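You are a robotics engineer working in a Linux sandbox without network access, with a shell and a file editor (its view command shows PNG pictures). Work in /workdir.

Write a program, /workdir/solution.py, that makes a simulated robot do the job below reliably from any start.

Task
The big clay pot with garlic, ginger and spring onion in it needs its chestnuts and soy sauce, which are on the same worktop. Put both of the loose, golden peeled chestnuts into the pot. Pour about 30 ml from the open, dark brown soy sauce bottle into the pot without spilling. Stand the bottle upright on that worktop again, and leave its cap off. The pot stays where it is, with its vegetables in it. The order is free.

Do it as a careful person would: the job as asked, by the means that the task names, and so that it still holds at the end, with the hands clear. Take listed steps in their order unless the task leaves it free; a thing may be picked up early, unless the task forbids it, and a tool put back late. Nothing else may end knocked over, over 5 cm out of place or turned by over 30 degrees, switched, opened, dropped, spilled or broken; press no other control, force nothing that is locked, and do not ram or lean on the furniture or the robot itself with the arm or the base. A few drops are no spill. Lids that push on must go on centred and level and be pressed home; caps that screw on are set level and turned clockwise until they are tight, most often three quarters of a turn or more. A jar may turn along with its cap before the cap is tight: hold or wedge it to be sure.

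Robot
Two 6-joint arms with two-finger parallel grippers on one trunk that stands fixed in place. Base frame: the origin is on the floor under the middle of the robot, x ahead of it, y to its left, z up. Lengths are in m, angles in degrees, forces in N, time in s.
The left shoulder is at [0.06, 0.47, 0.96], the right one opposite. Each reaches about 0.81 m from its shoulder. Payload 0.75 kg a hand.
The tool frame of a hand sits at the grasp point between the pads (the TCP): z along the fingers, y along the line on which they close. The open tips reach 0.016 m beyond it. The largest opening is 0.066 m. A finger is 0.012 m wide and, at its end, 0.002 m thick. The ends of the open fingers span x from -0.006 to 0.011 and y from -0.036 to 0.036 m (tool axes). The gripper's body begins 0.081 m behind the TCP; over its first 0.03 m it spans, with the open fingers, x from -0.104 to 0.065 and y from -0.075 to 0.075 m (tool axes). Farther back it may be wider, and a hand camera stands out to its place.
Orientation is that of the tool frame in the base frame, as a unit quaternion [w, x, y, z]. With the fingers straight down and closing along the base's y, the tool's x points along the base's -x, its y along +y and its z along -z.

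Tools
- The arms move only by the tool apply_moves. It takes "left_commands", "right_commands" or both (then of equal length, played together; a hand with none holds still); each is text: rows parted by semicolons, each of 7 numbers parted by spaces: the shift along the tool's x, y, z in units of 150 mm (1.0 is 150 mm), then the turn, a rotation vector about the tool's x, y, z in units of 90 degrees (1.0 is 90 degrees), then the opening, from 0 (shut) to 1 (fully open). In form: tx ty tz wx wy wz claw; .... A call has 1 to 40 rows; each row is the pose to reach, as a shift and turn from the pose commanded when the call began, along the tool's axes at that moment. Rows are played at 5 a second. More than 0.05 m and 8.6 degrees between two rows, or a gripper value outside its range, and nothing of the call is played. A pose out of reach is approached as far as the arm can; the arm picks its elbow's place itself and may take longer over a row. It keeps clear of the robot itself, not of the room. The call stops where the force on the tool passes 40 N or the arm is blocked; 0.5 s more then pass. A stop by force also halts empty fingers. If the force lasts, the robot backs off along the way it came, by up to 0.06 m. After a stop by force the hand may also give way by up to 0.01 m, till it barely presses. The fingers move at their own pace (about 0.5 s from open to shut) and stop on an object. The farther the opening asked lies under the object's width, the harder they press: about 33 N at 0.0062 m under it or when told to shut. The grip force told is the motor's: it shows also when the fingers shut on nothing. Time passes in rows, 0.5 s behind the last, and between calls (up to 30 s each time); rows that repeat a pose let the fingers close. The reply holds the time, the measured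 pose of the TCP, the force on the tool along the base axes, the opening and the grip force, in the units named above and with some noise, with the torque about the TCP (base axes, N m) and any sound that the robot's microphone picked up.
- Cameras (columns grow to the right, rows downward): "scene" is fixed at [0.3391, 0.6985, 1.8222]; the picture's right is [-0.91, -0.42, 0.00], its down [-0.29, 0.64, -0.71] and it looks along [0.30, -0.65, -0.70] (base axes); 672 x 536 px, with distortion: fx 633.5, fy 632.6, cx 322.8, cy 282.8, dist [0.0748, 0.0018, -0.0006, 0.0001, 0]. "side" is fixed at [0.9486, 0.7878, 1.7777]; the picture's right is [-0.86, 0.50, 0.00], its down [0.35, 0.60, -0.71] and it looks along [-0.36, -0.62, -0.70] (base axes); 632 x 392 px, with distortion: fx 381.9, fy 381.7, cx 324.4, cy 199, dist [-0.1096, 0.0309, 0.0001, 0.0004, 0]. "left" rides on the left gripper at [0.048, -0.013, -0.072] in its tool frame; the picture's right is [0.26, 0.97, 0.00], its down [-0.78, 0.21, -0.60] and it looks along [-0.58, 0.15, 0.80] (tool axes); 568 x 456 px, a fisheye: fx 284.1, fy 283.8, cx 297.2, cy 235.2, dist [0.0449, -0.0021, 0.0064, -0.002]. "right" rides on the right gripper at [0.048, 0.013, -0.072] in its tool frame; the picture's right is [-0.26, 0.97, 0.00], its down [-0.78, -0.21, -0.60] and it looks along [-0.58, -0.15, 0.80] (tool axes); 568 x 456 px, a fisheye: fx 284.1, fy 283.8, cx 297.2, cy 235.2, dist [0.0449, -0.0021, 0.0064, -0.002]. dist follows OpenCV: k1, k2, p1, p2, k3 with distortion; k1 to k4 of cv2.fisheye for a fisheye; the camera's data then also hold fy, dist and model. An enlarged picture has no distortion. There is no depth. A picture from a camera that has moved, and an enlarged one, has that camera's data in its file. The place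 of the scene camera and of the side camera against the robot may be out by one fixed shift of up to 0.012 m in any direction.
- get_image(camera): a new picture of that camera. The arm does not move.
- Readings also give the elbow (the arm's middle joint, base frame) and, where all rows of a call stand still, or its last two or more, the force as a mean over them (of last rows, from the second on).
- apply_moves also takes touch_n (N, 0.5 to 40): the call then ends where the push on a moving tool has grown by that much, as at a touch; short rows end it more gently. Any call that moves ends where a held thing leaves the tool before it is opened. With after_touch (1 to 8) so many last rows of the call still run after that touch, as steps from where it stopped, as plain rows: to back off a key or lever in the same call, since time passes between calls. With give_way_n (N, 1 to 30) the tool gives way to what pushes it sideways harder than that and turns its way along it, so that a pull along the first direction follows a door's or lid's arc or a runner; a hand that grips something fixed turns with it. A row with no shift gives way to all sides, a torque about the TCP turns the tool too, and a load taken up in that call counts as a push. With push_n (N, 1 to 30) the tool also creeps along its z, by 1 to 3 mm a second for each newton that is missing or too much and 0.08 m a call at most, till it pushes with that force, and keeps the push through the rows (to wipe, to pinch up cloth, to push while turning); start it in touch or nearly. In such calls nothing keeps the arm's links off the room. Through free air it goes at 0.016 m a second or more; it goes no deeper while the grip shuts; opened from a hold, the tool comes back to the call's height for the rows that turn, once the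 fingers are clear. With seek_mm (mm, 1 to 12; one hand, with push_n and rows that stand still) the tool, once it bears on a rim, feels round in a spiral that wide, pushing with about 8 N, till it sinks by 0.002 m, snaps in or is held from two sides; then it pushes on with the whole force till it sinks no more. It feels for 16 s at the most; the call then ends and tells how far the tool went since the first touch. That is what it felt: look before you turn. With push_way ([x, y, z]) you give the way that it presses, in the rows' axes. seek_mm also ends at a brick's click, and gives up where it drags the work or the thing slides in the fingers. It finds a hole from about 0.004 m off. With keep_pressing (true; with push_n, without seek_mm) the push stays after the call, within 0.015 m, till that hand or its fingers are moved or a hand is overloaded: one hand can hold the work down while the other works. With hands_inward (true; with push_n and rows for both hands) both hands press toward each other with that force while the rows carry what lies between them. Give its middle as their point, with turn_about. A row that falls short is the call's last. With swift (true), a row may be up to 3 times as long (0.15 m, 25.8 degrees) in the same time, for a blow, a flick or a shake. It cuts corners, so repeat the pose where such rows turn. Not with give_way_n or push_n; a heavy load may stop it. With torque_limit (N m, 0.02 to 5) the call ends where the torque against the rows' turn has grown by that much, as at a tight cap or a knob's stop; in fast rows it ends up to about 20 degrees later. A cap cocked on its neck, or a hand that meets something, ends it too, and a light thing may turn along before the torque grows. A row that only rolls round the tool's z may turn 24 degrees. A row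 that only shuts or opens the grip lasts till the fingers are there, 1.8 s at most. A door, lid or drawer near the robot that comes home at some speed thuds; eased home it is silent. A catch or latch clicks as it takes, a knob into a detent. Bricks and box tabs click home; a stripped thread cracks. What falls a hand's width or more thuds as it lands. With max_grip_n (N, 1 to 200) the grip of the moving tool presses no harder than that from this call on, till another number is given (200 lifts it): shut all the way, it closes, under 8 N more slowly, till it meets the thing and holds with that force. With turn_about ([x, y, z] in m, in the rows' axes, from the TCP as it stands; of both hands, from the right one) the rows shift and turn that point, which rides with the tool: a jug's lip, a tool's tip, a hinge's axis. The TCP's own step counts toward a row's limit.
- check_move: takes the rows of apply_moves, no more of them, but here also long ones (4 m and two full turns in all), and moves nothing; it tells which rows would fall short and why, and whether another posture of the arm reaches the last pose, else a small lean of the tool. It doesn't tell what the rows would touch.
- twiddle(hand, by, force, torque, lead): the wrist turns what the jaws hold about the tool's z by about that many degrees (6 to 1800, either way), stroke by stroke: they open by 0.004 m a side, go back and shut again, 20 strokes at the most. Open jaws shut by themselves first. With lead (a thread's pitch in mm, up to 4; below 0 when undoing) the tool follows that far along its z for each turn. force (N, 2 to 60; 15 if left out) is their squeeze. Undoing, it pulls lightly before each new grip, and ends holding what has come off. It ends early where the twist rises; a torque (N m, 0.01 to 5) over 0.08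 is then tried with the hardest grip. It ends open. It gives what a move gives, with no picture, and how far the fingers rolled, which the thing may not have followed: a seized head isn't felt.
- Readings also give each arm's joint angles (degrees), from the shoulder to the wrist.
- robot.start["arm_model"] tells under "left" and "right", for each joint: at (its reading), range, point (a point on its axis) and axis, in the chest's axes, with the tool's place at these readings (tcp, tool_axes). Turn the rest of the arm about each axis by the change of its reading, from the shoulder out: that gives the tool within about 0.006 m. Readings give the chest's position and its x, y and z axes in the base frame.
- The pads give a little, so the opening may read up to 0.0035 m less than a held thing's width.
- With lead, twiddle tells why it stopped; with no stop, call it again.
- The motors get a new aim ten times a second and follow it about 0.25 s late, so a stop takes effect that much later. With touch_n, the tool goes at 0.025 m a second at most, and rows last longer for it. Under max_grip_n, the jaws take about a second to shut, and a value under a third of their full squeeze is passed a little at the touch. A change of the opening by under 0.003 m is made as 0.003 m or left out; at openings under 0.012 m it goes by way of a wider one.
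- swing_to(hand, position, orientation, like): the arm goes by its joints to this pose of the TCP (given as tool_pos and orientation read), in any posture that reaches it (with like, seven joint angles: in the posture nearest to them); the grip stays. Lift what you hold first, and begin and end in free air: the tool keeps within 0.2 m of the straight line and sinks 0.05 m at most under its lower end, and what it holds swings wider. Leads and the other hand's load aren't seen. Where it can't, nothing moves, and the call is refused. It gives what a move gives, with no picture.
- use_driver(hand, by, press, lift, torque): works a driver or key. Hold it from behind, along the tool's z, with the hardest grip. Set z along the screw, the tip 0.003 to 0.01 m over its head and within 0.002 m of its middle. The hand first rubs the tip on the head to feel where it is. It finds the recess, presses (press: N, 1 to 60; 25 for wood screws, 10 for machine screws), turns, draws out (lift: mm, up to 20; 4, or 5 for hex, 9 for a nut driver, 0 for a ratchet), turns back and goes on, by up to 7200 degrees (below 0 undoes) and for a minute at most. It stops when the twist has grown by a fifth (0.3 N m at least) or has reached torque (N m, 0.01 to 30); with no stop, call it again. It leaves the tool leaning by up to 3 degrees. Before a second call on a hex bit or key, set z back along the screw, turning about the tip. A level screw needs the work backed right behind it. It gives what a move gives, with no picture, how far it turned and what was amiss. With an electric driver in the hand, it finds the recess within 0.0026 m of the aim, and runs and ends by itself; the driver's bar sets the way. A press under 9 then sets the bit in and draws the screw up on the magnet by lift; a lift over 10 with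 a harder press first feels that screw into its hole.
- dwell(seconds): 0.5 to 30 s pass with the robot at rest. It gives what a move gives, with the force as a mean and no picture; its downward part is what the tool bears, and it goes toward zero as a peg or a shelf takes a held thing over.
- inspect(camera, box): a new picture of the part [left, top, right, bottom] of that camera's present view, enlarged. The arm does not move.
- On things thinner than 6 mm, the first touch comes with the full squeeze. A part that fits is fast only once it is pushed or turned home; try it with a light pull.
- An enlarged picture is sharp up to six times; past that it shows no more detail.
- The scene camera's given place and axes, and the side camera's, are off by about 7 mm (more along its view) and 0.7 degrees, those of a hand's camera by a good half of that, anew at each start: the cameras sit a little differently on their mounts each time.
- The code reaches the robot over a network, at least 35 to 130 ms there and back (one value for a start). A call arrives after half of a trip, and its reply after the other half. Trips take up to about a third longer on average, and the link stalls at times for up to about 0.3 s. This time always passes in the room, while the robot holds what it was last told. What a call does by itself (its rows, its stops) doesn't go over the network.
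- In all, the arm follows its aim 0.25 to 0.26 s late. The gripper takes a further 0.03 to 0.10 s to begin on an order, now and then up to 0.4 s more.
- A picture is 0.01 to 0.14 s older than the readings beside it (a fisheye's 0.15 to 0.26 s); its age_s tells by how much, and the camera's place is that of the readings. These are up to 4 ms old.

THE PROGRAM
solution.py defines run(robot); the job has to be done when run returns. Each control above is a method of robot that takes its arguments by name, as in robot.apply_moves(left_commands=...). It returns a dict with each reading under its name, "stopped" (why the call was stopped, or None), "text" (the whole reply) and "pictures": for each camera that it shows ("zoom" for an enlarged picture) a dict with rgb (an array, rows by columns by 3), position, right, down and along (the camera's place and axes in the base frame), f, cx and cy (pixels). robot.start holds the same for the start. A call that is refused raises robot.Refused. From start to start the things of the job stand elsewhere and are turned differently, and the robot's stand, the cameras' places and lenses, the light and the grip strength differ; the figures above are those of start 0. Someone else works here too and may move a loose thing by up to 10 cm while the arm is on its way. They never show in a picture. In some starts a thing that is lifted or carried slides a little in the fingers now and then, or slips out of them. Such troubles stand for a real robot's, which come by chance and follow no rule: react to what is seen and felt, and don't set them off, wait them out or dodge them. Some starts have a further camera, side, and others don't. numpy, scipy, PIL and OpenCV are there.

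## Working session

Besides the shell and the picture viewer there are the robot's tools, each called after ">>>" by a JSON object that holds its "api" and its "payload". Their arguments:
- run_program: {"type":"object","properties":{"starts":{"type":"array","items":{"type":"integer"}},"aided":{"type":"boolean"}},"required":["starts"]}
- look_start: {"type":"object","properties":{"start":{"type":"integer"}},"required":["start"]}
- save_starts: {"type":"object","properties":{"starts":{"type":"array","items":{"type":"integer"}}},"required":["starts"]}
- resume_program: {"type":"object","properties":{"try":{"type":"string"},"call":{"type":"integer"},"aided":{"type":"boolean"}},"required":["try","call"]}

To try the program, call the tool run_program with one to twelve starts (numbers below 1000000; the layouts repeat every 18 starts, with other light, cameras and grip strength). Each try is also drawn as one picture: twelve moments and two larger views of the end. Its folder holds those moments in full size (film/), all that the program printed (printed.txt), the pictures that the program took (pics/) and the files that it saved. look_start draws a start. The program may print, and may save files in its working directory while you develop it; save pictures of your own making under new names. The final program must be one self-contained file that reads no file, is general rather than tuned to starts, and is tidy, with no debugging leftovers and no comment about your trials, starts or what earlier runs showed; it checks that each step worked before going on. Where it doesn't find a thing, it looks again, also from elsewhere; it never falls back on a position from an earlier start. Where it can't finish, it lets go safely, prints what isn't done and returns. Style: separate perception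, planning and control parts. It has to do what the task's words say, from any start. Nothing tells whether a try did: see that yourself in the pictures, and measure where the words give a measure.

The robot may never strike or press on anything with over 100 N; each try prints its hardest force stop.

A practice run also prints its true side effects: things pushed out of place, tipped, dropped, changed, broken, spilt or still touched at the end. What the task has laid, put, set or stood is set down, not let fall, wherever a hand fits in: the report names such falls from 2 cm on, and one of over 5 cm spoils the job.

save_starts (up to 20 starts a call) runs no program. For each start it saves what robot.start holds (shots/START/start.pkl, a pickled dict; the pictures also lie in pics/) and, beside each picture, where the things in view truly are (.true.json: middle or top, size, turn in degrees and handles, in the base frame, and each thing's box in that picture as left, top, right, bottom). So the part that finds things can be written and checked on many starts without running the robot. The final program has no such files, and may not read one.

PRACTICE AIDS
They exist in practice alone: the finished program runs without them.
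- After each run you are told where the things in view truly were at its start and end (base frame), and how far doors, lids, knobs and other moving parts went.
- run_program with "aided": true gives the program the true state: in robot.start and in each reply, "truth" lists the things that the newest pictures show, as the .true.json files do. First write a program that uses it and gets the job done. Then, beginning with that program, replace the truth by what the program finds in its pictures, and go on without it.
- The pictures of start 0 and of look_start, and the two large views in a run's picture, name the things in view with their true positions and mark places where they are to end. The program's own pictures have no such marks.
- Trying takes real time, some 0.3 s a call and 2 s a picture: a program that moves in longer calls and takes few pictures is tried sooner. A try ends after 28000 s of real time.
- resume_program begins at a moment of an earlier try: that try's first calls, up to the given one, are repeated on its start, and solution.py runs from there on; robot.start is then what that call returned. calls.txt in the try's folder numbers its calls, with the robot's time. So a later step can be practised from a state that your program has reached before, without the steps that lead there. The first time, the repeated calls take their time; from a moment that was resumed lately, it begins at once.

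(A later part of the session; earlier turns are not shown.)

```bash
cd /workdir && cat mk.sh && wc -l src/*.py && cat src/4_ctrl.py
```

```text
#!/bin/sh
# mk.sh [extra files]: builds solution.py
cd /workdir; cat src/*.py "$@" > solution.py; python3 -m py_compile solution.py && rm -rf __pycache__
  108 src/0_geom.py
   63 src/1a_cam.py
  154 src/1b_fit.py
  256 src/1c_find.py
   85 src/2_kin.py
  227 src/3_plan.py
  242 src/4_ctrl.py
  470 src/5_job.py
 1605 total
# ======================================================================================
# Control
# ======================================================================================

class Arm:
    """One arm: `aim` is the pose it was told, `pose` its reading put right by what it has seen."""

    FELL_SHORT = "fell short of a pose"

    def __init__(self, robot, side):
        self.robot, self.side = robot, side
        self.kin = Kinematics(robot.start, side)
        self.tilt = np.eye(3)              # how the hand lies against its reading, about the wrist
        self.mount_error, self.mount_score = np.zeros(3), 0.0
        self.pot = None                    # the pot as this arm last saw it
        self.thuds = 0                     # how many its replies have told of
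        self.read(robot.start)
        self.home = self.pose
        self.adopt_reading()
        self.opening = min(self.width, FULL_OPENING)

    def read(self, reply):
        self.reply = reply
        self.thuds += reply["text"].count("thud")
        w, x, y, z = reply[self.side + "_orientation"]
        self.reading = Pose(np.array(reply[self.side + "_tool_pos"]),
                            Rotation.from_quat([x, y, z, w]).as_matrix())
        self.width = reply[self.side + "_grip_width"]
        self.squeeze = reply[self.side + "_gripper_force"]
        mirror = 1 if self.side == "right" else -1
        angles = np.radians(reply[self.side + "_joint angles"])
        self.q_read = angles[[0, 1, 3, 4, 5, 6]] * [mirror, 1, 1, mirror, 1, mirror]
        return reply

    @property
    def pose(self):
        return self.kin.about_wrist(self.reading, self.tilt)

    def grips(self, least, most=FULL_OPENING):
        """Whether the fingers press on something of such a width."""
        return self.opening == 0 and self.squeeze > 4 and least < self.width < most

    def adopt_reading(self):
        self.aim, self.q = self.reading, self.kin.joints(self.reading, self.q_read)

    def adopt_short_row(self, before, row, missing):
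        """A row that falls short ends its call and leaves the command part of the way there."""
        length = np.linalg.norm(self.kin.pose(row).p - self.kin.pose(before).p)
        self.q = row + (before - row) * missing / max(length, missing, 1e-6)
        self.aim = self.kin.pose(self.q)

    def send(self, joint_rows, **options):
        """Sends joint rows as tool rows; returns why they were stopped, if they were."""
        for first in range(0, len(joint_rows), 40):
            batch = joint_rows[first:first + 40]
            poses = [self.kin.pose(q) for q in batch]
            rows = [np.r_[self.aim.to_tool(pose.p) / 0.15,
                          Rotation.from_matrix(self.aim.R.T @ pose.R).as_rotvec() / (np.pi / 2),
                          self.opening / FULL_OPENING] for pose in poses]
            text = ";".join(" ".join("%.5f" % v for v in row) for row in rows)
            reply = self.read(self.robot.apply_moves(**{self.side + "_commands": text}, **options))
            if reply["stopped"]:
                self.adopt_reading()
                return reply["stopped"]
            short = re.search(r"row (\d+):.*?short by ([\d.]+) m", reply["text"])
            if short:
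                self.adopt_short_row(*[self.q, *batch][int(short[1]) - 1:][:2], float(short[2]))
                return self.FELL_SHORT
            self.aim, self.q = poses[-1], batch[-1]
        return None

    def play(self, joint_rows, **options):
        """Plays joint rows to their end, or raises Trouble."""
        for _ in range(12):
            stopped = self.send(joint_rows, **options)
            if not stopped:
                return
            # With the elbow nearly straight, the joints' friction alone reads as a great force.
            friction = "force" in stopped and self.q_read[2] < np.radians(55)
            if not friction and stopped != self.FELL_SHORT:
                break
            nearest = np.abs(np.array(joint_rows) - self.q).sum(1).argmin()
            onward = min(nearest + (0 if friction else 2), len(joint_rows) - 1)
            rejoin = self.kin.path(self.q, [self.kin.pose(joint_rows[onward])], 0.008, 3.0)
            joint_rows = [*rejoin, *joint_rows[onward + 1:]]
        raise Trouble("the %s arm %s" % (self.side, stopped))

    def follow(self, *aims, step=0.035, swing=7.0):
        self.play(self.kin.path(self.q, aims, step, swing))

    def calmed(self, aim, goal):
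        """A straight wrist would whirl round to follow a small turn out of the arm's plane."""
        if abs(self.kin.swivel(goal)) < 0.5 and abs(self.kin.joints(aim, self.q)[4]) < 0.45:
            return Pose(aim.p, turn(-UP * np.radians(self.kin.swivel(aim))) @ aim.R)
        return aim

    def move(self, *goals, **pace):
        self.follow(*(self.calmed(self.kin.about_wrist(goal, self.tilt.T), goal)
                      for goal in goals), **pace)

    def correction(self, goal, gain=1.0):
        """The aim that makes up for the difference between the hand's pose and a goal."""
        pose = self.pose
        p = self.aim.p + gain * (goal.p - pose.p)
        p[2] = max(p[2], self.reading.p[2] + goal.p[2] - pose.p[2] - 0.009)    # never lean down
        return self.calmed(Pose(p, self.aim.R @ pose.R.T @ goal.R), goal)

    def settle(self, goal, within=0.002, tries=4, step=0.015):
        """Steps toward a goal till the soft joints have really got there; returns the miss."""
        gain, miss = 1.0, np.linalg.norm(goal.p - self.pose.p)
        for _ in range(tries):
            self.follow(self.correction(goal, gain), step=step, swing=4.0)
            before, miss = miss, np.linalg.norm(goal.p - self.pose.p)
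            if miss < within:
                break
            gain = 1.8 if 0.6 * before < miss < 0.008 else 1.0
        return miss

    def set_down(self, goal):
        """Sinks toward a goal, and a little past it, till what is held bears on something."""
        for _ in range(8):
            above = self.pose.p[2] - goal.p[2]
            if self.reading.p[2] - self.aim.p[2] > 0.009 or above < -0.012:
                return
            aim = self.correction(goal, 0.7) if above > 0.008 else self.aim
            depth = min(self.reading.p[2] - above - 0.011, self.aim.p[2] - 0.006)
            self.follow(Pose(at_height(aim.p, depth), aim.R), step=0.008)
        raise Trouble("the %s hand does not get down" % self.side)

    def nudge(self, shift, step=0.015):
        self.follow(self.calmed(self.aim.shifted(shift), self.aim), step=step)

    def set_jaws(self, opening, force=None):
        self.opening = float(np.clip(opening, 0, FULL_OPENING))
        self.play([self.q], **({"max_grip_n": force} if force else {}))

    def roll(self, angle, rows=1):
        """Turns the last joint alone."""
        self.play([self.q + np.r_[np.zeros(5), np.radians(angle) * row / rows]
                   for row in range(1, rows + 1)])

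    def rest(self, seconds):
        for _ in range(round(seconds / 2)):
            self.read(self.robot.dwell(seconds=2))

    def view(self, picture):
        camera = Camera(picture)
        camera.position = camera.position + self.reading.R @ self.mount_error
        camera.swing(self.reading.backed(self.kin.HAND).p, self.tilt)
        return camera

    def look(self):
        return self.view(self.robot.get_image(camera=self.side)["pictures"][self.side])

    def enlarge(self, camera, points):
        """An enlarged picture of the part of this hand's view that holds the points."""
        reply = self.robot.inspect(camera=self.side, box=camera.box(points))
        return self.view(reply["pictures"]["zoom"])

    def look_and_calibrate(self):
        """A picture; till that is sure, it also finds the camera's place by the open fingers."""
        camera = self.look()
        if self.mount_score < 0.75 and self.width > FULL_OPENING - 0.001:
            camera.position = camera.position - self.pose.R @ self.mount_error
            error, score = mount_error(camera, self.pose, self.width)
            if score > max(self.mount_score, 0.5):
                self.mount_error, self.mount_score = error, score
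            camera.position = camera.position + self.pose.R @ self.mount_error
        return camera

    def level(self, body, camera):
        """Takes a standing thing's axis for the vertical; returns the thing as it then lies."""
        extra, wrist = turn_between(body.axis, UP), self.reading.backed(self.kin.HAND).p
        self.tilt = extra @ self.tilt
        camera.swing(wrist, extra)
        return Body(wrist + extra @ (body.foot - wrist), UP)


class FlowMeter:
    """Keeps count of the sauce poured, in two ways that have different errors.

    One adds up the drops that a hand at rest sees fall.  The other takes from the first of
    them the tilt at which the sauce runs over, and works out what more tilt has freed since.
    """

    MOVE_TIME, STOP_TIME = 0.72, 0.3       # s: of a move of one row, and till a stream is stopped
    ML_PER_DEGREE, DRAIN_TIME = 14.5, 3.0
    FIRST_ML, STEADY_FLOW = 6.0, 1.9
    LAST_DROPS = 1.5                       # ml that leave the neck while it is tipped back

    def __init__(self, watcher, mouth):
        self.watcher, self.wide = watcher, watcher.look()
        self.box = [at_height(mouth, watcher.pot.foot[2]) + [x, y, z]
                    for x in (-0.05, 0.05) for y in (-0.05, 0.05) for z in (0.02, 0.15)]
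        self.stream = StreamWatch(self.glance(), watcher.pot, mouth)
        self.times, self.flows, self.moves = [], [], 0
        self.brims = np.arange(50, 100, 0.02)      # tilts at which the sauce may run over,
        self.drained = np.zeros_like(self.brims)   # what has run out for each of them,
        self.brim = -1                             # and the index of the one that fits
        self.seen = 0.0
        self.amount = 0.0                  # with what will still fall if the pour is stopped now

    @property
    def running(self):
        return self.seen > self.FIRST_ML

    def glance(self):
        return self.watcher.enlarge(self.wide, self.box)

    def period(self, now):
        """The time from picture to picture; only the replies to moves tell the robot's time."""
        if not self.times:
            return 0.12
        watching = now - self.times[0] - self.moves * self.MOVE_TIME
        return max(watching / (len(self.times) + self.moves - 1), 0.03)

    def count(self, time, flow, tilt):
        if self.times:
            span = max(time - self.times[-1], 0)
            freed = np.maximum(self.ML_PER_DEGREE * (tilt - self.brims) - self.drained, 0)
            self.drained += freed * (1 - np.exp(-span / self.DRAIN_TIME))
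            was_running = self.running
            self.seen += span * (flow + self.flows[-1]) / 2
            if not was_running:
                self.brim = np.abs(self.drained - self.seen).argmin()
        self.times.append(time)
        self.flows.append(flow)

    def watch(self, now, tilt, enough):
        """Watches after a move till there is `enough`, or the stream thins out."""
        period = self.period(now)
        second = int(np.clip(round(1 / period), 4, 16))
        self.moves += 1
        for count in range(1, 8 * second):
            self.count(now + count * period, self.stream.flow(self.glance()), tilt)
            flow = np.mean(self.flows[-second:])
            self.amount = (0.4 * self.seen + 0.6 * self.drained[self.brim]
                           + flow * self.STOP_TIME + self.LAST_DROPS * self.running)
            if self.amount > enough or count >= second and flow < self.STEADY_FLOW:
                break
```

```bash
cd /workdir && cat src/5_job.py
```

```text
# ======================================================================================
# The job
# ======================================================================================

NUTS, NUT_OPENING, NUT_FORCE = 2, 0.056, 14
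DOSE, DOSE_SLACK, FULLEST = 30.0, 6.0, 220.0
LEAST_STEP = 3.0                           # ml that one more step of tilt sets running
RESTING_TILT = 67.0                        # after a pour: well short of running, clear of the rim
SETTLING = 36.0                            # s for the lip to drip off and the pot to come to rest
SURVEYS = (22, 8, 34)
LEANS = (-6, -3, 0, 3, 6)

Grip = namedtuple("Grip", "bottle pose aim swivel pitch")     # how the standing bottle was taken


class Worktop:
    """What both parts of the job share: the arms, the pot and the ways to look and to withdraw."""

    def __init__(self, robot):
        self.troubles = (Trouble, robot.Refused)
        self.arms = [Arm(robot, "left"), Arm(robot, "right")]
        fixed = [find_pot(Camera(picture)) for name, picture in robot.start["pictures"].items()
                 if name in ("scene", "side")]
        pot, score = max(fixed, key=lambda item: item[1])
        for arm in self.arms:
            arm.pot = Body(pot.foot, UP) if score > 0.6 else None

    def other(self, arm):
        return self.arms[arm is self.arms[0]]

    def attempt(self, step, *arguments, times=3):
        """Runs a step till it goes through; False if it never does."""
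        for _ in range(times):
            try:
                step(*arguments)
                return True
            except self.troubles as trouble:
                print(trouble)
        return False

    @staticmethod
    def see_pot(arm, camera):
        """Levels an arm and its picture by the pot's rim; False where the rim isn't clear."""
        pot, score = find_pot(camera, LEANS)
        expected = arm.pot and np.linalg.norm(pot.foot - arm.pot.foot) < 0.04
        if score < (0.4 if expected else 0.5) or angle_between(pot.axis, UP) > 11:
            return False
        arm.pot = arm.level(pot, camera)
        return True

    @staticmethod
    def see_pot_again(arm):
        """The same from close by; False unless the rim is about where it was seen before."""
        camera = arm.look()
        pot, score = refind_pot(camera, arm.pot)
        if score < 0.33 or np.linalg.norm(pot.foot - arm.pot.foot) > 0.03:
            return False
        arm.pot = arm.level(pot, camera)
        return True

    def survey(self, arm, inward):
        """A picture of an arm's side of the worktop, or None where the pot is still unknown."""
        arm.opening = FULL_OPENING if arm.mount_score == 0 else 0
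        arm.move(survey_pose(arm.kin, inward))
        if arm.opening:
            arm.look_and_calibrate()
        arm.set_jaws(0)
        camera = arm.look()
        return camera if self.see_pot(arm, camera) or arm.pot else None

    def face_pot(self, arm):
        """Looks at the pot from straight before it, for its place as this hand will meet it."""
        for back in (0.2, 0.25, 0.16):
            arm.move(plan_pot_view(arm.kin, arm.pot, back))
            if self.see_pot(arm, arm.look()):
                return
        raise Trouble("the pot's rim is not clear to see")

    def withdraw(self, arm):
        """Takes a hand up, out of the way of everything on the worktop."""
        if arm.pose.p[2] < WORKTOP + 0.17:
            self.attempt(lambda: arm.move(raised(arm.kin, arm.pose.p, WORKTOP + 0.23), step=0.02))

    def park(self):
        for arm in self.arms:
            if not arm.grips(0.015):
                self.withdraw(arm)
                self.attempt(arm.move, arm.home)


class Chestnuts:
    """Takes the loose chestnuts one by one and lays them on the floor of the pot."""

    def __init__(self, worktop):
        self.worktop = worktop
        self.spots = []                    # where those in the pot lie, from its middle
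        self.radius = None                 # of the one in hand
        self.refuge = {}                   # for each arm, a pose in which it could let go of that
        self.setbacks = 0
        self.fallen_in = 0                 # how many slipped from the fingers over the pot

    def do(self):
        """Returns what is left undone."""
        arms = self.worktop.arms
        for _ in range(5 * NUTS):
            holder = next(filter(self.holds, arms), None)
            try:
                if holder is None:
                    found = self.search(SURVEYS if len(self.spots) < NUTS else SURVEYS[:1])
                    if found is None:
                        return self.undone(len(self.spots) + self.fallen_in)
                    self.worktop.face_pot(self.layer(found[0]))
                    holder = self.pick(*found)
                self.deliver(holder)
            except self.worktop.troubles as trouble:
                print("chestnut:", trouble)
                self.setbacks += 1
                self.fallen_in += holder is not None and self.empty_over_pot()
                for arm in arms:
                    self.worktop.withdraw(arm)
        for arm in filter(self.holds, arms):
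            self.worktop.attempt(self.let_go, arm)
            self.worktop.withdraw(arm)
        return self.undone(len(self.spots))

    @staticmethod
    def undone(in_pot):
        return ["%d chestnut(s) still to be laid in the pot" % (NUTS - in_pot)] * (in_pot < NUTS)

    def empty_over_pot(self):
        """Whether no hand holds a chestnut, though one is shut over the pot's opening."""
        return not any(map(self.holds, self.worktop.arms)) and any(
            arm.opening == 0 and np.linalg.norm((arm.pose.p - arm.pot.foot)[:2]) < RIM_RADIUS
            for arm in self.worktop.arms if arm.pot)

    def layer(self, arm):
        """The arm to lay a chestnut in: the one that has it, unless the other reaches in better."""
        other = self.worktop.other(arm)
        if other.pot is None or other.mount_score == 0:
            self.worktop.survey(other, SURVEYS[0])
        own, theirs = (plan_nut_release(a.kin, a.pot or arm.pot, self.spots)[2]
                       for a in (arm, other))
        return other if other.pot and own < 0.003 and theirs > own + 0.004 else arm

    @staticmethod
    def holds(arm):
        return arm.grips(0.016, 0.044)

    def let_go(self, arm):
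        """The last resort: takes a chestnut down to where it can rest, and opens the hand."""
        goal = self.refuge[arm]
        arm.move(raised(arm.kin, goal.p, WORKTOP + 0.23))
        arm.settle(goal.shifted(UP * 0.04), 0.006, 2)
        arm.settle(goal, 0.004, 3, step=0.008)
        arm.set_jaws(arm.width + 0.016)
        arm.move(goal.backed(0.06), step=0.015)

    def search(self, surveys):
        for inward in surveys:
            for arm in self.worktop.arms:
                camera = self.worktop.survey(arm, inward)
                nuts = find_nuts(camera, arm.pot) if camera else []
                for nut in sorted(nuts, key=lambda p: np.linalg.norm(p - arm.kin.shoulder)):
                    if self.grasp_axes(arm, nut, nuts) is not None:
                        return arm, nut, nuts
        return None

    def grasp_axes(self, arm, nut, nuts):
        """After every second setback the hand comes at another slant, for another view."""
        others = [other for other in nuts if other is not nut]
        steepest = (70, 55, 45)[self.setbacks // 2 % 3]
        return plan_nut_grasp(arm.kin, nut, NUT_OPENING, others, arm.pot, steepest)

    def pick(self, arm, nut, nuts):
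        arm.opening = FULL_OPENING
        for _ in range(3):
            axes = self.grasp_axes(arm, nut, nuts)
            require(axes is not None, "no free way to it")
            arm.move(pose_with(NUT_IN_HAND, nut, axes).backed(0.12))
            nuts, expected = find_nuts(arm.look_and_calibrate(), arm.pot), nut
            require(nuts, "it is gone from its place")
            nut = min(nuts, key=lambda p: np.linalg.norm(p - expected))
            if np.linalg.norm(nut - expected) < 0.025:
                break
        arm.opening = NUT_OPENING
        self.refuge[arm] = pose_with(NUT_IN_HAND, nut, axes)
        self.radius = self.take(arm, nut, axes, NUT_IN_HAND, (0.11, 0.06, 0.03), 0.015,
                                (0.017, 0.003))
        arm.move(arm.pose.backed(0.04), raised(arm.kin, nut, nut[2] + 0.2), step=0.025)
        require(self.holds(arm), "it slipped in the lift")
        return arm

    def take(self, arm, nut, axes, seat, stages, doubt, size, giver=None):
        """Closes in on a chestnut along the tool, aiming anew at each stage, and grips it.

        `seat` is its place in the hand and `size` its radius with the doubt about that.  In
        a giver's hand it creeps along with that hand.  Returns its radius as it was seen.
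        """
        guess, sightings, gate = nut, [], 2 * doubt
        anchor = giver.pose.p if giver else None
        creep = np.zeros(3)
        for back in (*stages, 0, 0, 0):
            goal = pose_with(seat, nut + creep, axes).backed(back)
            arm.settle(goal, *((0.004, 2) if back > 0.04 else (0.0025, 3)))
            if giver:
                giver.read(arm.reply)
                require(self.holds(giver), "it slipped from the giving hand")
                creep = giver.pose.p - anchor
            camera = arm.look()
            blob = nut_blob(camera, nut + creep, gate)
            require(blob, "it is not where the hand is going")
            sightings.append((camera.position - creep, blob))
            nut, radius = locate_nut(sightings, guess, doubt, *size)
            gate = 0.02
            miss = abs(arm.pose.to_tool(nut + creep) - seat)
            if back == 0 and (miss < [0.0035, 0.004, 0.005]).all():
                break
        arm.set_jaws(0, NUT_FORCE)
        require(self.holds(arm), "the fingers missed it")
        return radius

    def deliver(self, arm):
        other = self.worktop.other(arm)
        if self.holds(other) or self.layer(arm) is other:
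            self.hand_over(arm, other)
            arm = other
        self.lay_down(arm)

    def hand_over(self, giver, taker):
        giving, taking = plan_hand_over(giver.kin, taker.kin, giver.pot)
        between = taker.pot.foot - giver.pot.foot
        self.refuge[taker] = plan_nut_release(taker.kin, taker.pot, self.spots)[0]
        if not self.holds(taker):
            taker.opening = NUT_OPENING
            taker.move(taking.shifted(between).backed(0.14))
            giver.move(giving)
            giver.settle(giving, 0.008, 2)
            require(self.holds(giver), "it slipped on the way to the other hand")
            self.take(taker, giver.pose.to_base(NUT_IN_HAND) + between, taking.R, NUT_HANDED,
                      (0.13, 0.07, 0.035), 0.03, (self.radius, 0.0015), giver)
        giver.set_jaws(giver.width + 0.018)
        giver.nudge(-0.07 * giver.aim.R[:, 2])
        giver.move(survey_pose(giver.kin, SURVEYS[0]))
        taker.read(giver.reply)
        require(self.holds(taker), "it slipped from the other hand")

    def hover(self, arm):
        goal = plan_nut_release(arm.kin, arm.pot, self.spots)[0]
        over = plan_way_in(arm.kin, arm.pot, goal)[0]
        arm.move(raised(arm.kin, over.p, over.p[2] + 0.05), over)
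        arm.settle(over, 0.008, 1)

    def lay_down(self, arm):
        self.hover(arm)
        if not self.worktop.see_pot_again(arm):
            self.worktop.face_pot(arm)
            self.hover(arm)
        goal, spot, _ = plan_nut_release(arm.kin, arm.pot, self.spots)
        over, near = plan_way_in(arm.kin, arm.pot, goal)
        arm.settle(near, 0.004, 3)
        arm.settle(goal, 0.004, 2, step=0.008)
        require(self.holds(arm), "it slipped over the pot")
        require(arm.pose.p[2] < goal.p[2] + 0.02, "the hand does not get down to the pot's floor")
        arm.set_jaws(arm.width + 0.016)
        self.spots.append(spot)
        arm.move(near, over, plan_pot_view(arm.kin, arm.pot, 0.2), step=0.02)


class Sauce:
    """Pours under the other hand's eye, and measures the result on the standing bottle."""

    def __init__(self, worktop):
        self.worktop = worktop
        self.filled, self.poured = None, 0.0
        self.held = None                   # the bottle in the tool frame
        self.dry_tilt = 4.5                # how far past the brim it may be tilted with no stream

    def do(self):
        """Returns what is left undone."""
        arm = bottle = None
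        for _ in range(10):
            try:
                if bottle is None:
                    arm, bottle = self.search()
                bottle, volume = self.gauge(arm, bottle)
                if volume:
                    self.filled = self.filled or volume + self.poured
                    self.poured = self.filled - volume
                if self.poured > DOSE - DOSE_SLACK:
                    print("about %.0f ml of sauce poured" % self.poured)
                    return []
                bottle = self.serve(arm, bottle)
            except self.worktop.troubles as trouble:
                print("sauce:", trouble)
                bottle = None
                if arm and self.holds(arm):
                    return ["the bottle is not stood back in its place"]
                for hand in self.worktop.arms:
                    self.worktop.withdraw(hand)
        return ["the sauce, of which about %.0f ml is poured" % self.poured]

    def search(self):
        for inward in SURVEYS:
            for arm in reversed(self.worktop.arms):
                camera = self.worktop.survey(arm, inward)
                if camera:
                    tiles = plan_bottle_search(arm.kin, arm.pot, 0.06)
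                    bottle, score = find_bottle(camera, tiles, 0.06)
                    if score > 0.55:
                        self.worktop.face_pot(arm)
                        return arm, Body(bottle.foot, UP)
        raise Trouble("the bottle is not to be seen")

    @staticmethod
    def see(arm, bottle, span):
        camera = arm.look_and_calibrate()
        found, score = refind_bottle(camera, bottle, span)
        require(score > 0.48 and angle_between(found.axis, UP) < 8,
                "the bottle is not where the hand is going")
        return arm.level(found, camera), camera

    def gauge(self, arm, bottle):
        """The standing bottle and the volume in it; None for that unless two views agree on it."""
        arm.opening, levels = FULL_OPENING, []
        for height in (0.27, 0.245, 0.295, 0.225):
            arm.move(plan_level_view(arm.kin, bottle, height))
            bottle, camera = self.see(arm, bottle, 0.03)
            close = arm.enlarge(camera, bottle_corners(bottle, camera.position))
            fitted = Edges(close).fit_body(bottle_outline, bottle, 0.03, REACHES[2:])[0]
            level = sauce_level(close, fitted)
            if level:
                agreeing = [other for other in levels if abs(other - level) < 0.0013]
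                if agreeing:
                    return bottle, volume_at(np.mean(agreeing + [level]))
                levels.append(level)
        return bottle, None

    def serve(self, arm, bottle):
        """Takes the bottle, pours what is missing and stands it back."""
        watcher = self.worktop.other(arm)
        watcher.opening = FULL_OPENING
        self.worktop.face_pot(watcher)
        watcher.move(plan_stream_view(watcher.kin, watcher.pot))
        self.worktop.see_pot_again(watcher)
        grip = self.grasp(arm, bottle)
        try:
            self.lift(arm, grip)
            self.pour(arm, watcher)
        finally:
            self.worktop.attempt(self.stand, arm, grip)
        require(not self.holds(arm), "the bottle is still in the hand")
        return grip.bottle

    def grasp(self, arm, bottle):
        arm.opening = FULL_OPENING
        bottle = self.see(arm, bottle, 0.03)[0]
        plan = plan_bottle_grasp(arm.kin, bottle, arm.pot)
        require(plan, "no free way to the bottle")
        swivel, pitch = plan
        arm.move(bottle_pose(arm.kin, bottle, swivel, 45, 0.1, 0.14))
        bottle = self.see(arm, bottle, 0.03)[0]
        try:
            for back, span, within in ((0.085, 0.03, 0.004), (0.045, 0.012, 0.002),
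                                       (-0.005, 0.006, 0.003)):
                arm.settle(bottle_pose(arm.kin, bottle, swivel, pitch, back), within, 3)
                bottle = self.see(arm, bottle, span)[0]
        except Trouble:
            self.draw_off(arm, bottle, swivel, pitch)
            raise
        arm.set_jaws(0, 200)
        self.held = Body(arm.pose.to_tool(bottle.foot) * [1, 0, 1], arm.pose.R.T @ UP)
        return Grip(bottle, arm.pose, arm.aim, swivel, pitch)

    @staticmethod
    def draw_off(arm, bottle, swivel, pitch):
        height = max(arm.pose.p[2] - bottle.foot[2], GRIP_HEIGHT)
        arm.move(bottle_pose(arm.kin, bottle, swivel, pitch, 0.085, height), step=0.015)
        arm.move(bottle_pose(arm.kin, bottle, swivel, 45, 0.1, max(height, 0.14)))

    @staticmethod
    def holds(arm):
        """Whether the fingers are on the bottle at all, be it by the neck."""
        return arm.grips(0.015)

    def see_held(self, arm):
        self.held = held_by_width(self.held, arm.width)
        held, score = refind_held(arm.look(), arm.pose, self.held)
        if score > 0.45:
            self.held = held
        return score > 0.45

    def check_held(self, arm):
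        """Raises Trouble unless the bottle is seen to sit well in the hand."""
        require(self.holds(arm), "the bottle slipped from the fingers")
        require(self.see_held(arm) or self.see_held(arm), "the held bottle is not clear to see")
        require(grip_height(self.held) < GRIP_HEIGHT + 0.02, "the bottle slid down in the fingers")

    def lift(self, arm, grip):
        require(arm.width > 0.044, "the fingers missed the bottle")
        arm.follow(grip.aim.shifted(UP * 0.06), step=0.012)
        self.check_held(arm)
        arm.settle(plan_carry(arm.kin, grip.pose), 0.012, 3)
        self.check_held(arm)

    def pour(self, arm, watcher):
        """Brings the bottle over the pot, tilted to just short of running, and doses from there."""
        brim = tilt_keeping((self.filled or FULLEST) - self.poured)
        arm.settle(plan_pour(arm.kin, self.held, arm.pot, 55, 0.22, 0.09), 0.02, 1)
        self.check_held(arm)
        goal = plan_pour(arm.kin, self.held, arm.pot, brim - 10, 0.18)
        arm.settle(goal, 0.006, 3, step=0.01)
        self.check_held(arm)
        require(self.worktop.see_pot_again(watcher), "the pot is not where it was")
        mouth = goal.to_base(self.held.foot + self.held.axis * BOTTLE_HEIGHT)
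        meter = FlowMeter(watcher, mouth + watcher.pot.foot - arm.pot.foot)
        thuds = arm.thuds
        try:
            self.tip(arm, brim - 1.5 - tilt_of(arm.pose, self.held), rows=8)
            self.dose(arm, meter, brim + self.dry_tilt + (0 if self.filled else 5))
        finally:
            self.poured += meter.amount
            self.tip(arm, RESTING_TILT - tilt_of(arm.pose, self.held), rows=10)
            arm.rest(SETTLING)
            if arm.thuds > thuds:
                print("a thud during the pour: a piece of vegetable may have left the pot")

    @staticmethod
    def tip(arm, angle, rows=1):
        arm.roll(-arm.kin.inward * angle, rows)

    def dose(self, arm, meter, steepest):
        """Tilts on in small steps, to keep a thin stream running till there is enough."""
        missing = DOSE - self.poured
        for _ in range(40):
            tilt = tilt_of(arm.pose, self.held)
            meter.watch(arm.reply["t"], tilt, missing)
            if meter.amount > missing - LEAST_STEP:
                return
            if tilt > steepest and not meter.running:
                break
            self.tip(arm, 0.5)
        self.dry_tilt += 1.5
        raise Trouble("it is not seen to run")

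    def stand(self, arm, grip):
        """Brings the bottle back upright to where it stood, lets go and draws the hand off."""
        if self.holds(arm) and tilt_of(arm.pose, self.held) > 55:
            arm.settle(plan_pour(arm.kin, self.held, arm.pot, 50, 0.23, 0.09), 0.02, 1)
        away = arm.pose.p - grip.pose.p
        if self.holds(arm) and (away[2] > 0.11 or np.linalg.norm(away[:2]) > 0.05):
            arm.settle(plan_carry(arm.kin, grip.pose), 0.02, 2)
            self.see_held(arm)
            arm.settle(plan_stand(arm.kin, self.held, grip).shifted(UP * 0.055), 0.01, 1)
        if self.holds(arm):
            self.see_held(arm)
            down = plan_stand(arm.kin, self.held, grip)
            if arm.pose.p[2] > down.p[2] + 0.03:
                arm.settle(down.shifted(UP * 0.022), 0.005, 2, step=0.008)
            arm.set_down(down)
        if arm.opening == 0:
            arm.set_jaws(FULL_OPENING)
        if arm.pose.p[2] < grip.pose.p[2] + 0.12:
            self.draw_off(arm, grip.bottle, grip.swivel, grip.pitch)


def run(robot):
    worktop = Worktop(robot)
    undone = Chestnuts(worktop).do() + Sauce(worktop).do()
    worktop.park()
    print("Not done: " + "; ".join(undone) if undone else "Done.")
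```

```bash
cd /workdir && ls dev | tr '\n' ' ' && ls runs | sed 's/_start.*//' | uniq -c | tr '\n' ' ' && ls runs/028_* | head -30 && cat dev/t70.py
```

```text
Q.pkl base.py bfit.py blobs.pkl cat.py dbg.py drops fakemove.py feats.pkl fits.pkl flow.py flowlib.py flows_017.pkl flows_025.pkl h1.py h2.py h3.py h4.py h5.py helds.pkl hop.py hop2.py hop3.py hop4.py hop5.py hop6.py hop7.py hop8.py l.sh lg.py lib.py m0.png m1.png m2.png mont.py nopour.py nut.py ov.py potcal.py pours pours.py prof.pkl prof.py rims.pkl s.py sc.py seqs.py sing.py sing2.py solution_026.py solution_030.py src_013 src_027 src_029 src_031 src_034 src_037 src_039 t.py t10.py t11.py t12.py t13.py t14.py t15.py t16.py t17.py t18.py t19.py t2.py t20.py t21.py t22.py t23.py t24.py t25.py t26.py t27.py t28.py t29.py t3.py t30.py t31.py t32.py t33.py t34.py t35.py t36.py t37.py t38.py t39.py t4.py t40.py t41.py t42.py t43.py t44.py t45.py t46.py t47.py t48.py t49.py t5.py t50.py t51.npy t51.py t52.py t53.py t54.py t55.py t56.py t57.py t58.py t59.py t6.py t60.py t61.py t62.py t63.py t64.pkl t64.py t65.py t66.py t67.py t68.py t7.py t70.py t71.py t72.py t73.py t74.npy t74.py t8.py t9.py table.py tr.py trace.py v.png v2.png x1.py x2.py x3.py       1 002       2 003       1 004       1 005       1 006       1 007       2 008       6 009       1 010       9 011       1 012       1 013       4 014       8 015       2 016       4 017       4 018       4 019       4 020       4 021       8 022       4 023       4 024       4 025       8 026      12 027      12 028       6 029      12 030      12 031      12 032       2 033       1 034      12 035       4 036      12 037       4 038      12 039      12 040 runs/028_start2012:
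calls.txt
film
film.png
log.txt
pics
printed.txt
solution.py

runs/028_start2013:
calls.txt
film
film.png
log.txt
pics
printed.txt
solution.py

runs/028_start2014:
calls.txt
film
film.png
log.txt
pics
printed.txt
solution.py

runs/028_start2015:
calls.txt
film
import glob,re,os,sys
for d in sorted(glob.glob('runs/0[23]*')):
    f=d+'/log.txt'
    if not os.path.exists(f): continue
    L=open(f).read().split('\n')
    ip=[i for i,l in enumerate(L) if l.startswith('== pour')]
    if not ip: continue
    t=0;ev=[];end=None;start=None;fin=None
    pend=0
    for l in L[ip[0]:]:
        m=re.match(r' #\d+ t([\d.]+)',l)
        if m:
            t=float(m[1])
            if pend: ev.append('T%d@%.0f(%s)'%(pend,t-(end or t),st)); pend=0
        if l.startswith('=='): st=l.split()[1]
        if 'burst' in l:
            end=t
            m=re.search(r'burst ([\d.]+)',l); fin=float(m[1])
            if start is None and fin>2: start=t
        if 'thud' in l and 'TEXT' in l: pend=l.count('thud')
    about=[l for l in L if 'PRINT about' in l]
    print(d[5:], 'pourlen %.0f'%((end or 0)-(start or 0)), 'meter',fin, about[-1][12:15] if about else '', ' '.join(ev))
```

```bash
cd /workdir && cat src/3_plan.py
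```

```text
PAD = 0.0025                               # tool x of the pads' middle
NUT_IN_HAND = np.array([PAD, 0.0, 0.011])
NUT_HANDED = np.array([PAD, 0.0, 0.006])   # from another hand it is taken a little deeper
LENS = np.array([0.048, 0.0, -0.072])
GRIP_HEIGHT = 0.078                        # where the bottle is held, over its foot
POT_SECTION = [(0, 9), (75, 9), (87, 15), (110, 35), (125, 60), (135, 85), (145, 98), (156, 98),
               (155, 85), (142, 45), (115, 10), (95, 0), (0, 0)]     # radius, height in mm
HANDLE_SECTION = [(150, 80), (178, 84), (178, 110), (150, 105)]


def distance_map(*sections):
    """Signed distance from a round thing, by height (rows) and radius (columns) in mm."""
    solid = np.zeros((500, 800), np.uint8)
    for section in sections:
        cv2.fillPoly(solid, [np.array(section, np.int32)], 1)
    return (cv2.distanceTransform(1 - solid, cv2.DIST_L2, 5)
            - cv2.distanceTransform(solid, cv2.DIST_L2, 5)) / 1000


BOWL, BOWL_WITH_HANDLES = distance_map(POT_SECTION), distance_map(POT_SECTION, HANDLE_SECTION)


def gap_to_pot(points, pot, shape=BOWL_WITH_HANDLES):
    offset = (points - pot.foot) * 1000
    return shape[np.clip(offset[:, 2], 0, 499).astype(int),
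                 np.clip(np.hypot(offset[:, 0], offset[:, 1]), 0, 799).astype(int)].min()


def finger_points(opening):
    """Points on the outside of the fingers (tool frame)."""
    sections = ((0.016, -0.003, 0.008, 0.002), (0.0, -0.006, 0.012, 0.007),
                (-0.024, -0.01, 0.018, 0.015), (-0.055, -0.02, 0.03, 0.024))
    return np.array([[x, sign * (opening / 2 + thick), z] for z, low, high, thick in sections
                     for x in (low, high) for sign in (-1, 1)])


def palm_points(side):
    """Points on the outside of a gripper's rail, camera, bracket and wrist (tool frame)."""
    lens = 0.013 if side == "right" else -0.013
    boxes = (((-0.02, 0.025), (-0.075, -0.04, 0, 0.04, 0.075), (-0.078, -0.1)),
             ((0.045, 0.066), (lens - 0.016, lens + 0.016), (-0.07, -0.097)),
             ((-0.06, -0.11), (-0.03, 0.03), (-0.085, -0.13)),
             ((-0.033, 0, 0.033), (-0.033, 0, 0.033), (-0.12, -0.14, -0.16, -0.18, -0.2)))
    return np.array([[x, y, z] for xs, ys, zs in boxes for x in xs for y in ys for z in zs])


def hand_points(side, opening):
    return np.vstack([finger_points(opening), palm_points(side)])


def survey_pose(kin, inward):
    """High over an arm's own side of the worktop, `inward` degrees toward the other arm."""
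    return kin.in_plane(kin.shoulder + heading(kin.inward * inward) * 0.4 + UP * 0.31, 60)


def raised(kin, p, z):
    """A pose at height z over p, or nearer the shoulder where p is too far out for that."""
    reach = min(np.linalg.norm((p - kin.shoulder)[:2]), 0.66)
    return kin.steepest(at_height(kin.shoulder + heading(kin.azimuth(p)) * reach, z), 65)


def plan_nut_grasp(kin, nut, opening, others, pot, steepest):
    """Tool axes that take a chestnut from above, clear of the pot and the other one."""
    best, best_merit = None, -np.inf
    for swivel in range(-75, 76, 15):
        for pitch in range(steepest, 34, -5):
            axes = tool_axes(kin.azimuth(nut) + swivel, pitch)
            way = [pose_with(NUT_IN_HAND, nut, axes).backed(d) for d in (0, 0.03, 0.06, 0.1)]
            stretch = max(kin.extension(pose) for pose in way)
            if stretch > kin.STRETCH:
                continue
            points = np.vstack([pose.to_base(hand_points(kin.side, opening)) for pose in way])
            gap = min([gap_to_pot(points, pot) - 0.008]
                      + [np.linalg.norm(points - other, axis=1).min() - 0.019 for other in others])
            merit = (min(gap, 0.014) + 2 * min(gap, 0) - 2 * max(stretch - kin.EASY - 0.005, 0)
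                     + 0.0002 * pitch - 0.00004 * abs(swivel))
            if gap > -0.006 and merit > best_merit:
                best, best_merit = axes, merit
    return best


def plan_pot_view(kin, pot, back):
    return kin.steepest(pot.foot - heading(kin.azimuth(pot.foot)) * back + UP * 0.28, 47)


def plan_nut_release(kin, pot, taken):
    """The pose that sets a chestnut on the pot's floor, away from `taken`, and its clearance."""
    ahead = heading(kin.azimuth(pot.foot))
    best, best_merit = None, -np.inf
    for along in np.arange(-0.04, 0.021, 0.01):
        for aside in (-0.026, 0.026):
            spot = ahead * along + np.cross(UP, ahead) * aside
            if any(np.linalg.norm(spot - other) < 0.044 for other in taken):
                continue
            for height in np.arange(0.033, 0.06, 0.004):
                place = pot.foot + spot + UP * height
                axes = kin.steepest(place - ahead * 0.007 + UP * 0.007, 65, kin.FAR).R
                pose = pose_with(NUT_IN_HAND, place, axes)
                gap = gap_to_pot(pose.to_base(palm_points(kin.side)), pot, BOWL)
                merit = 2 * min(gap, 0.009) + 0.2 * gap - height
                if merit > best_merit:
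                    best, best_merit = (pose, spot, gap), merit
    return best


def plan_way_in(kin, pot, goal):
    """Two poses on the way to a goal in the pot: over the rim, and just short of the goal."""
    back = -heading(kin.azimuth(goal.p))
    return (kin.steepest(at_height(goal.p + back * 0.04, pot.foot[2] + 0.15), 60, kin.FAR),
            kin.steepest(goal.p + UP * 0.04 + back * 0.01, 65, kin.FAR))


def plan_hand_over(giver, taker, pot):
    """Poses in which two hands meet crosswise over the pot, tips toward each other."""
    place = np.array([pot.foot[0] - 0.085, pot.foot[1] / 2, pot.foot[2] + 0.3])
    pairs = [(pose_with(NUT_IN_HAND, place, tool_axes(giver.inward * yaw, 5, giver.inward * 90)),
              pose_with(NUT_HANDED, place, tool_axes(taker.inward * (144 - yaw), 5)))
             for yaw in range(64, 81, 2)]
    return min(pairs, key=lambda pair: max(giver.extension(pair[0]), taker.extension(pair[1])))


def plan_bottle_search(kin, pot, tile):
    """Middles of the tiles of worktop on an arm's side of the pot that the arm can reach."""
    feet = [pot.foot + [x, -kin.inward * y, 0] for x in np.arange(-0.14, 0.3, tile)
            for y in np.arange(0, 0.6, tile)]
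    return [foot for foot in feet if np.linalg.norm(foot - pot.foot) > RIM_RADIUS
            and np.linalg.norm(foot - kin.shoulder) < 0.8]


def bottle_pose(kin, bottle, swivel, pitch, back=-0.005, height=GRIP_HEIGHT):
    """A pose that faces a standing bottle, `back` before its axis and `height` over its foot."""
    yaw = kin.azimuth(bottle.foot) + swivel
    return pose_with([PAD, 0, 0], bottle.foot + UP * height - heading(yaw) * back,
                     tool_axes(yaw, pitch))


def plan_bottle_grasp(kin, bottle, pot):
    """Swivel and pitch of a grasp from the side that keeps the hand clear of the pot."""
    best, best_merit = None, -np.inf
    for swivel in (0, 15, 25, 35, 45):
        for pitch in (15, 22, 30):
            way = [bottle_pose(kin, bottle, kin.inward * swivel, pitch, back)
                   for back in np.arange(-0.005, 0.09, 0.015)]
            gap = gap_to_pot(np.vstack([pose.to_base(hand_points(kin.side, FULL_OPENING))
                                        for pose in way]), pot)
            merit = min(gap, 0.008) - 0.00015 * (swivel + 2 * pitch) - 0.003 * bool(swivel)
            if kin.extension(way[0]) < kin.FAR and gap > -0.002 and merit > best_merit:
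                best, best_merit = (kin.inward * swivel, pitch), merit
    return best


def plan_level_view(kin, bottle, height):
    """As steeply over the bottle as may be, with its foot still in the hand camera's view."""
    ahead = heading(kin.azimuth(bottle.foot))
    for back in np.arange(0.065, 0.2, 0.005):
        pose = kin.steepest(bottle.foot - ahead * back + UP * height, 68)
        x, _, z = pose.to_tool(bottle.foot - ahead * 0.027) - LENS
        if np.degrees(np.arctan2(x, z)) < 9:
            break
    return pose


def plan_carry(kin, grip):
    """High enough over the pose of the grip for the bottle's foot to clear the pot."""
    yaw = bearing(grip.R[:, 2])
    for back in np.arange(0, 0.1, 0.01):
        pose = Pose(grip.p + UP * 0.16 - heading(yaw) * back, tool_axes(yaw, 30))
        if kin.extension(pose) < 0.56:
            break
    return pose


def plan_stand(kin, held, grip):
    """The pose that stands the bottle upright where it was, however it now sits in the hand."""
    axes = turn_between(grip.pose.R @ held.axis, UP) @ grip.pose.R
    return pose_with(held.foot, grip.bottle.foot, axes)


def tilt_of(pose, held):
    return angle_between(pose.R @ held.axis, UP)


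def plan_pour(kin, held, pot, tilt, height, leeway=0.065):
    """The pose that tilts the held bottle over the pot by a roll, with the hand at `height`.

    To keep the elbow bent, the mouth may stay short of the pot's middle by `leeway`, and
    the hand may lie flatter, which takes a little more height.
    """
    ahead = heading(kin.azimuth(pot.foot))
    yaw = bearing(ahead) - kin.inward * 30
    for pitch, extra in ((18, 0), (14, 0.003), (10, 0.007), (6, 0.012)):
        rolled = [Pose(None, tool_axes(yaw, pitch, -kin.inward * roll))
                  for roll in np.arange(0, 125, 0.5)]
        level, wanted = (min(rolled, key=lambda pose: abs(tilt_of(pose, held) - angle))
                         for angle in (85, tilt))
        mouth = level.R @ (held.foot + held.axis * BOTTLE_HEIGHT)
        for short in np.arange(0.035, leeway + 0.001, 0.005):
            spot = pot.foot - ahead * short - at_height(level.R @ held.axis, 0) * 0.02
            pose = Pose(at_height(spot - mouth, pot.foot[2] + height + extra), wanted.R)
            if kin.extension(pose) < 0.555:
                return pose
    return pose


def plan_stream_view(kin, pot):
    return kin.in_plane(pot.foot - heading(kin.azimuth(pot.foot)) * 0.27 + UP * 0.215, 31)


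def volume_kept(tilt):
    """How much sauce a bottle keeps when it stays at this tilt."""
    step, lean = 0.001, np.radians(min(tilt, 89.9))
    heights = np.arange(0.0015, BOTTLE_HEIGHT, step)
    radii = np.interp(heights, BOTTLE_WALL[:, 1], BOTTLE_WALL[:, 0]) - 0.0011
    depth = (BOTTLE_HEIGHT - heights) / np.tan(lean) - radii[-1]
    wet = np.arccos(np.clip(-depth / radii, -1, 1))
    return 1e6 * step * (radii ** 2 * (wet - np.sin(wet) * np.cos(wet))).sum()


def tilt_keeping(volume):
    tilts = np.arange(89.9, 55, -0.5)
    return np.interp(volume, [volume_kept(tilt) for tilt in tilts], tilts)


def volume_at(level):
    return 1e6 * np.pi * SAUCE_RADIUS ** 2 * (level - 0.001)
```

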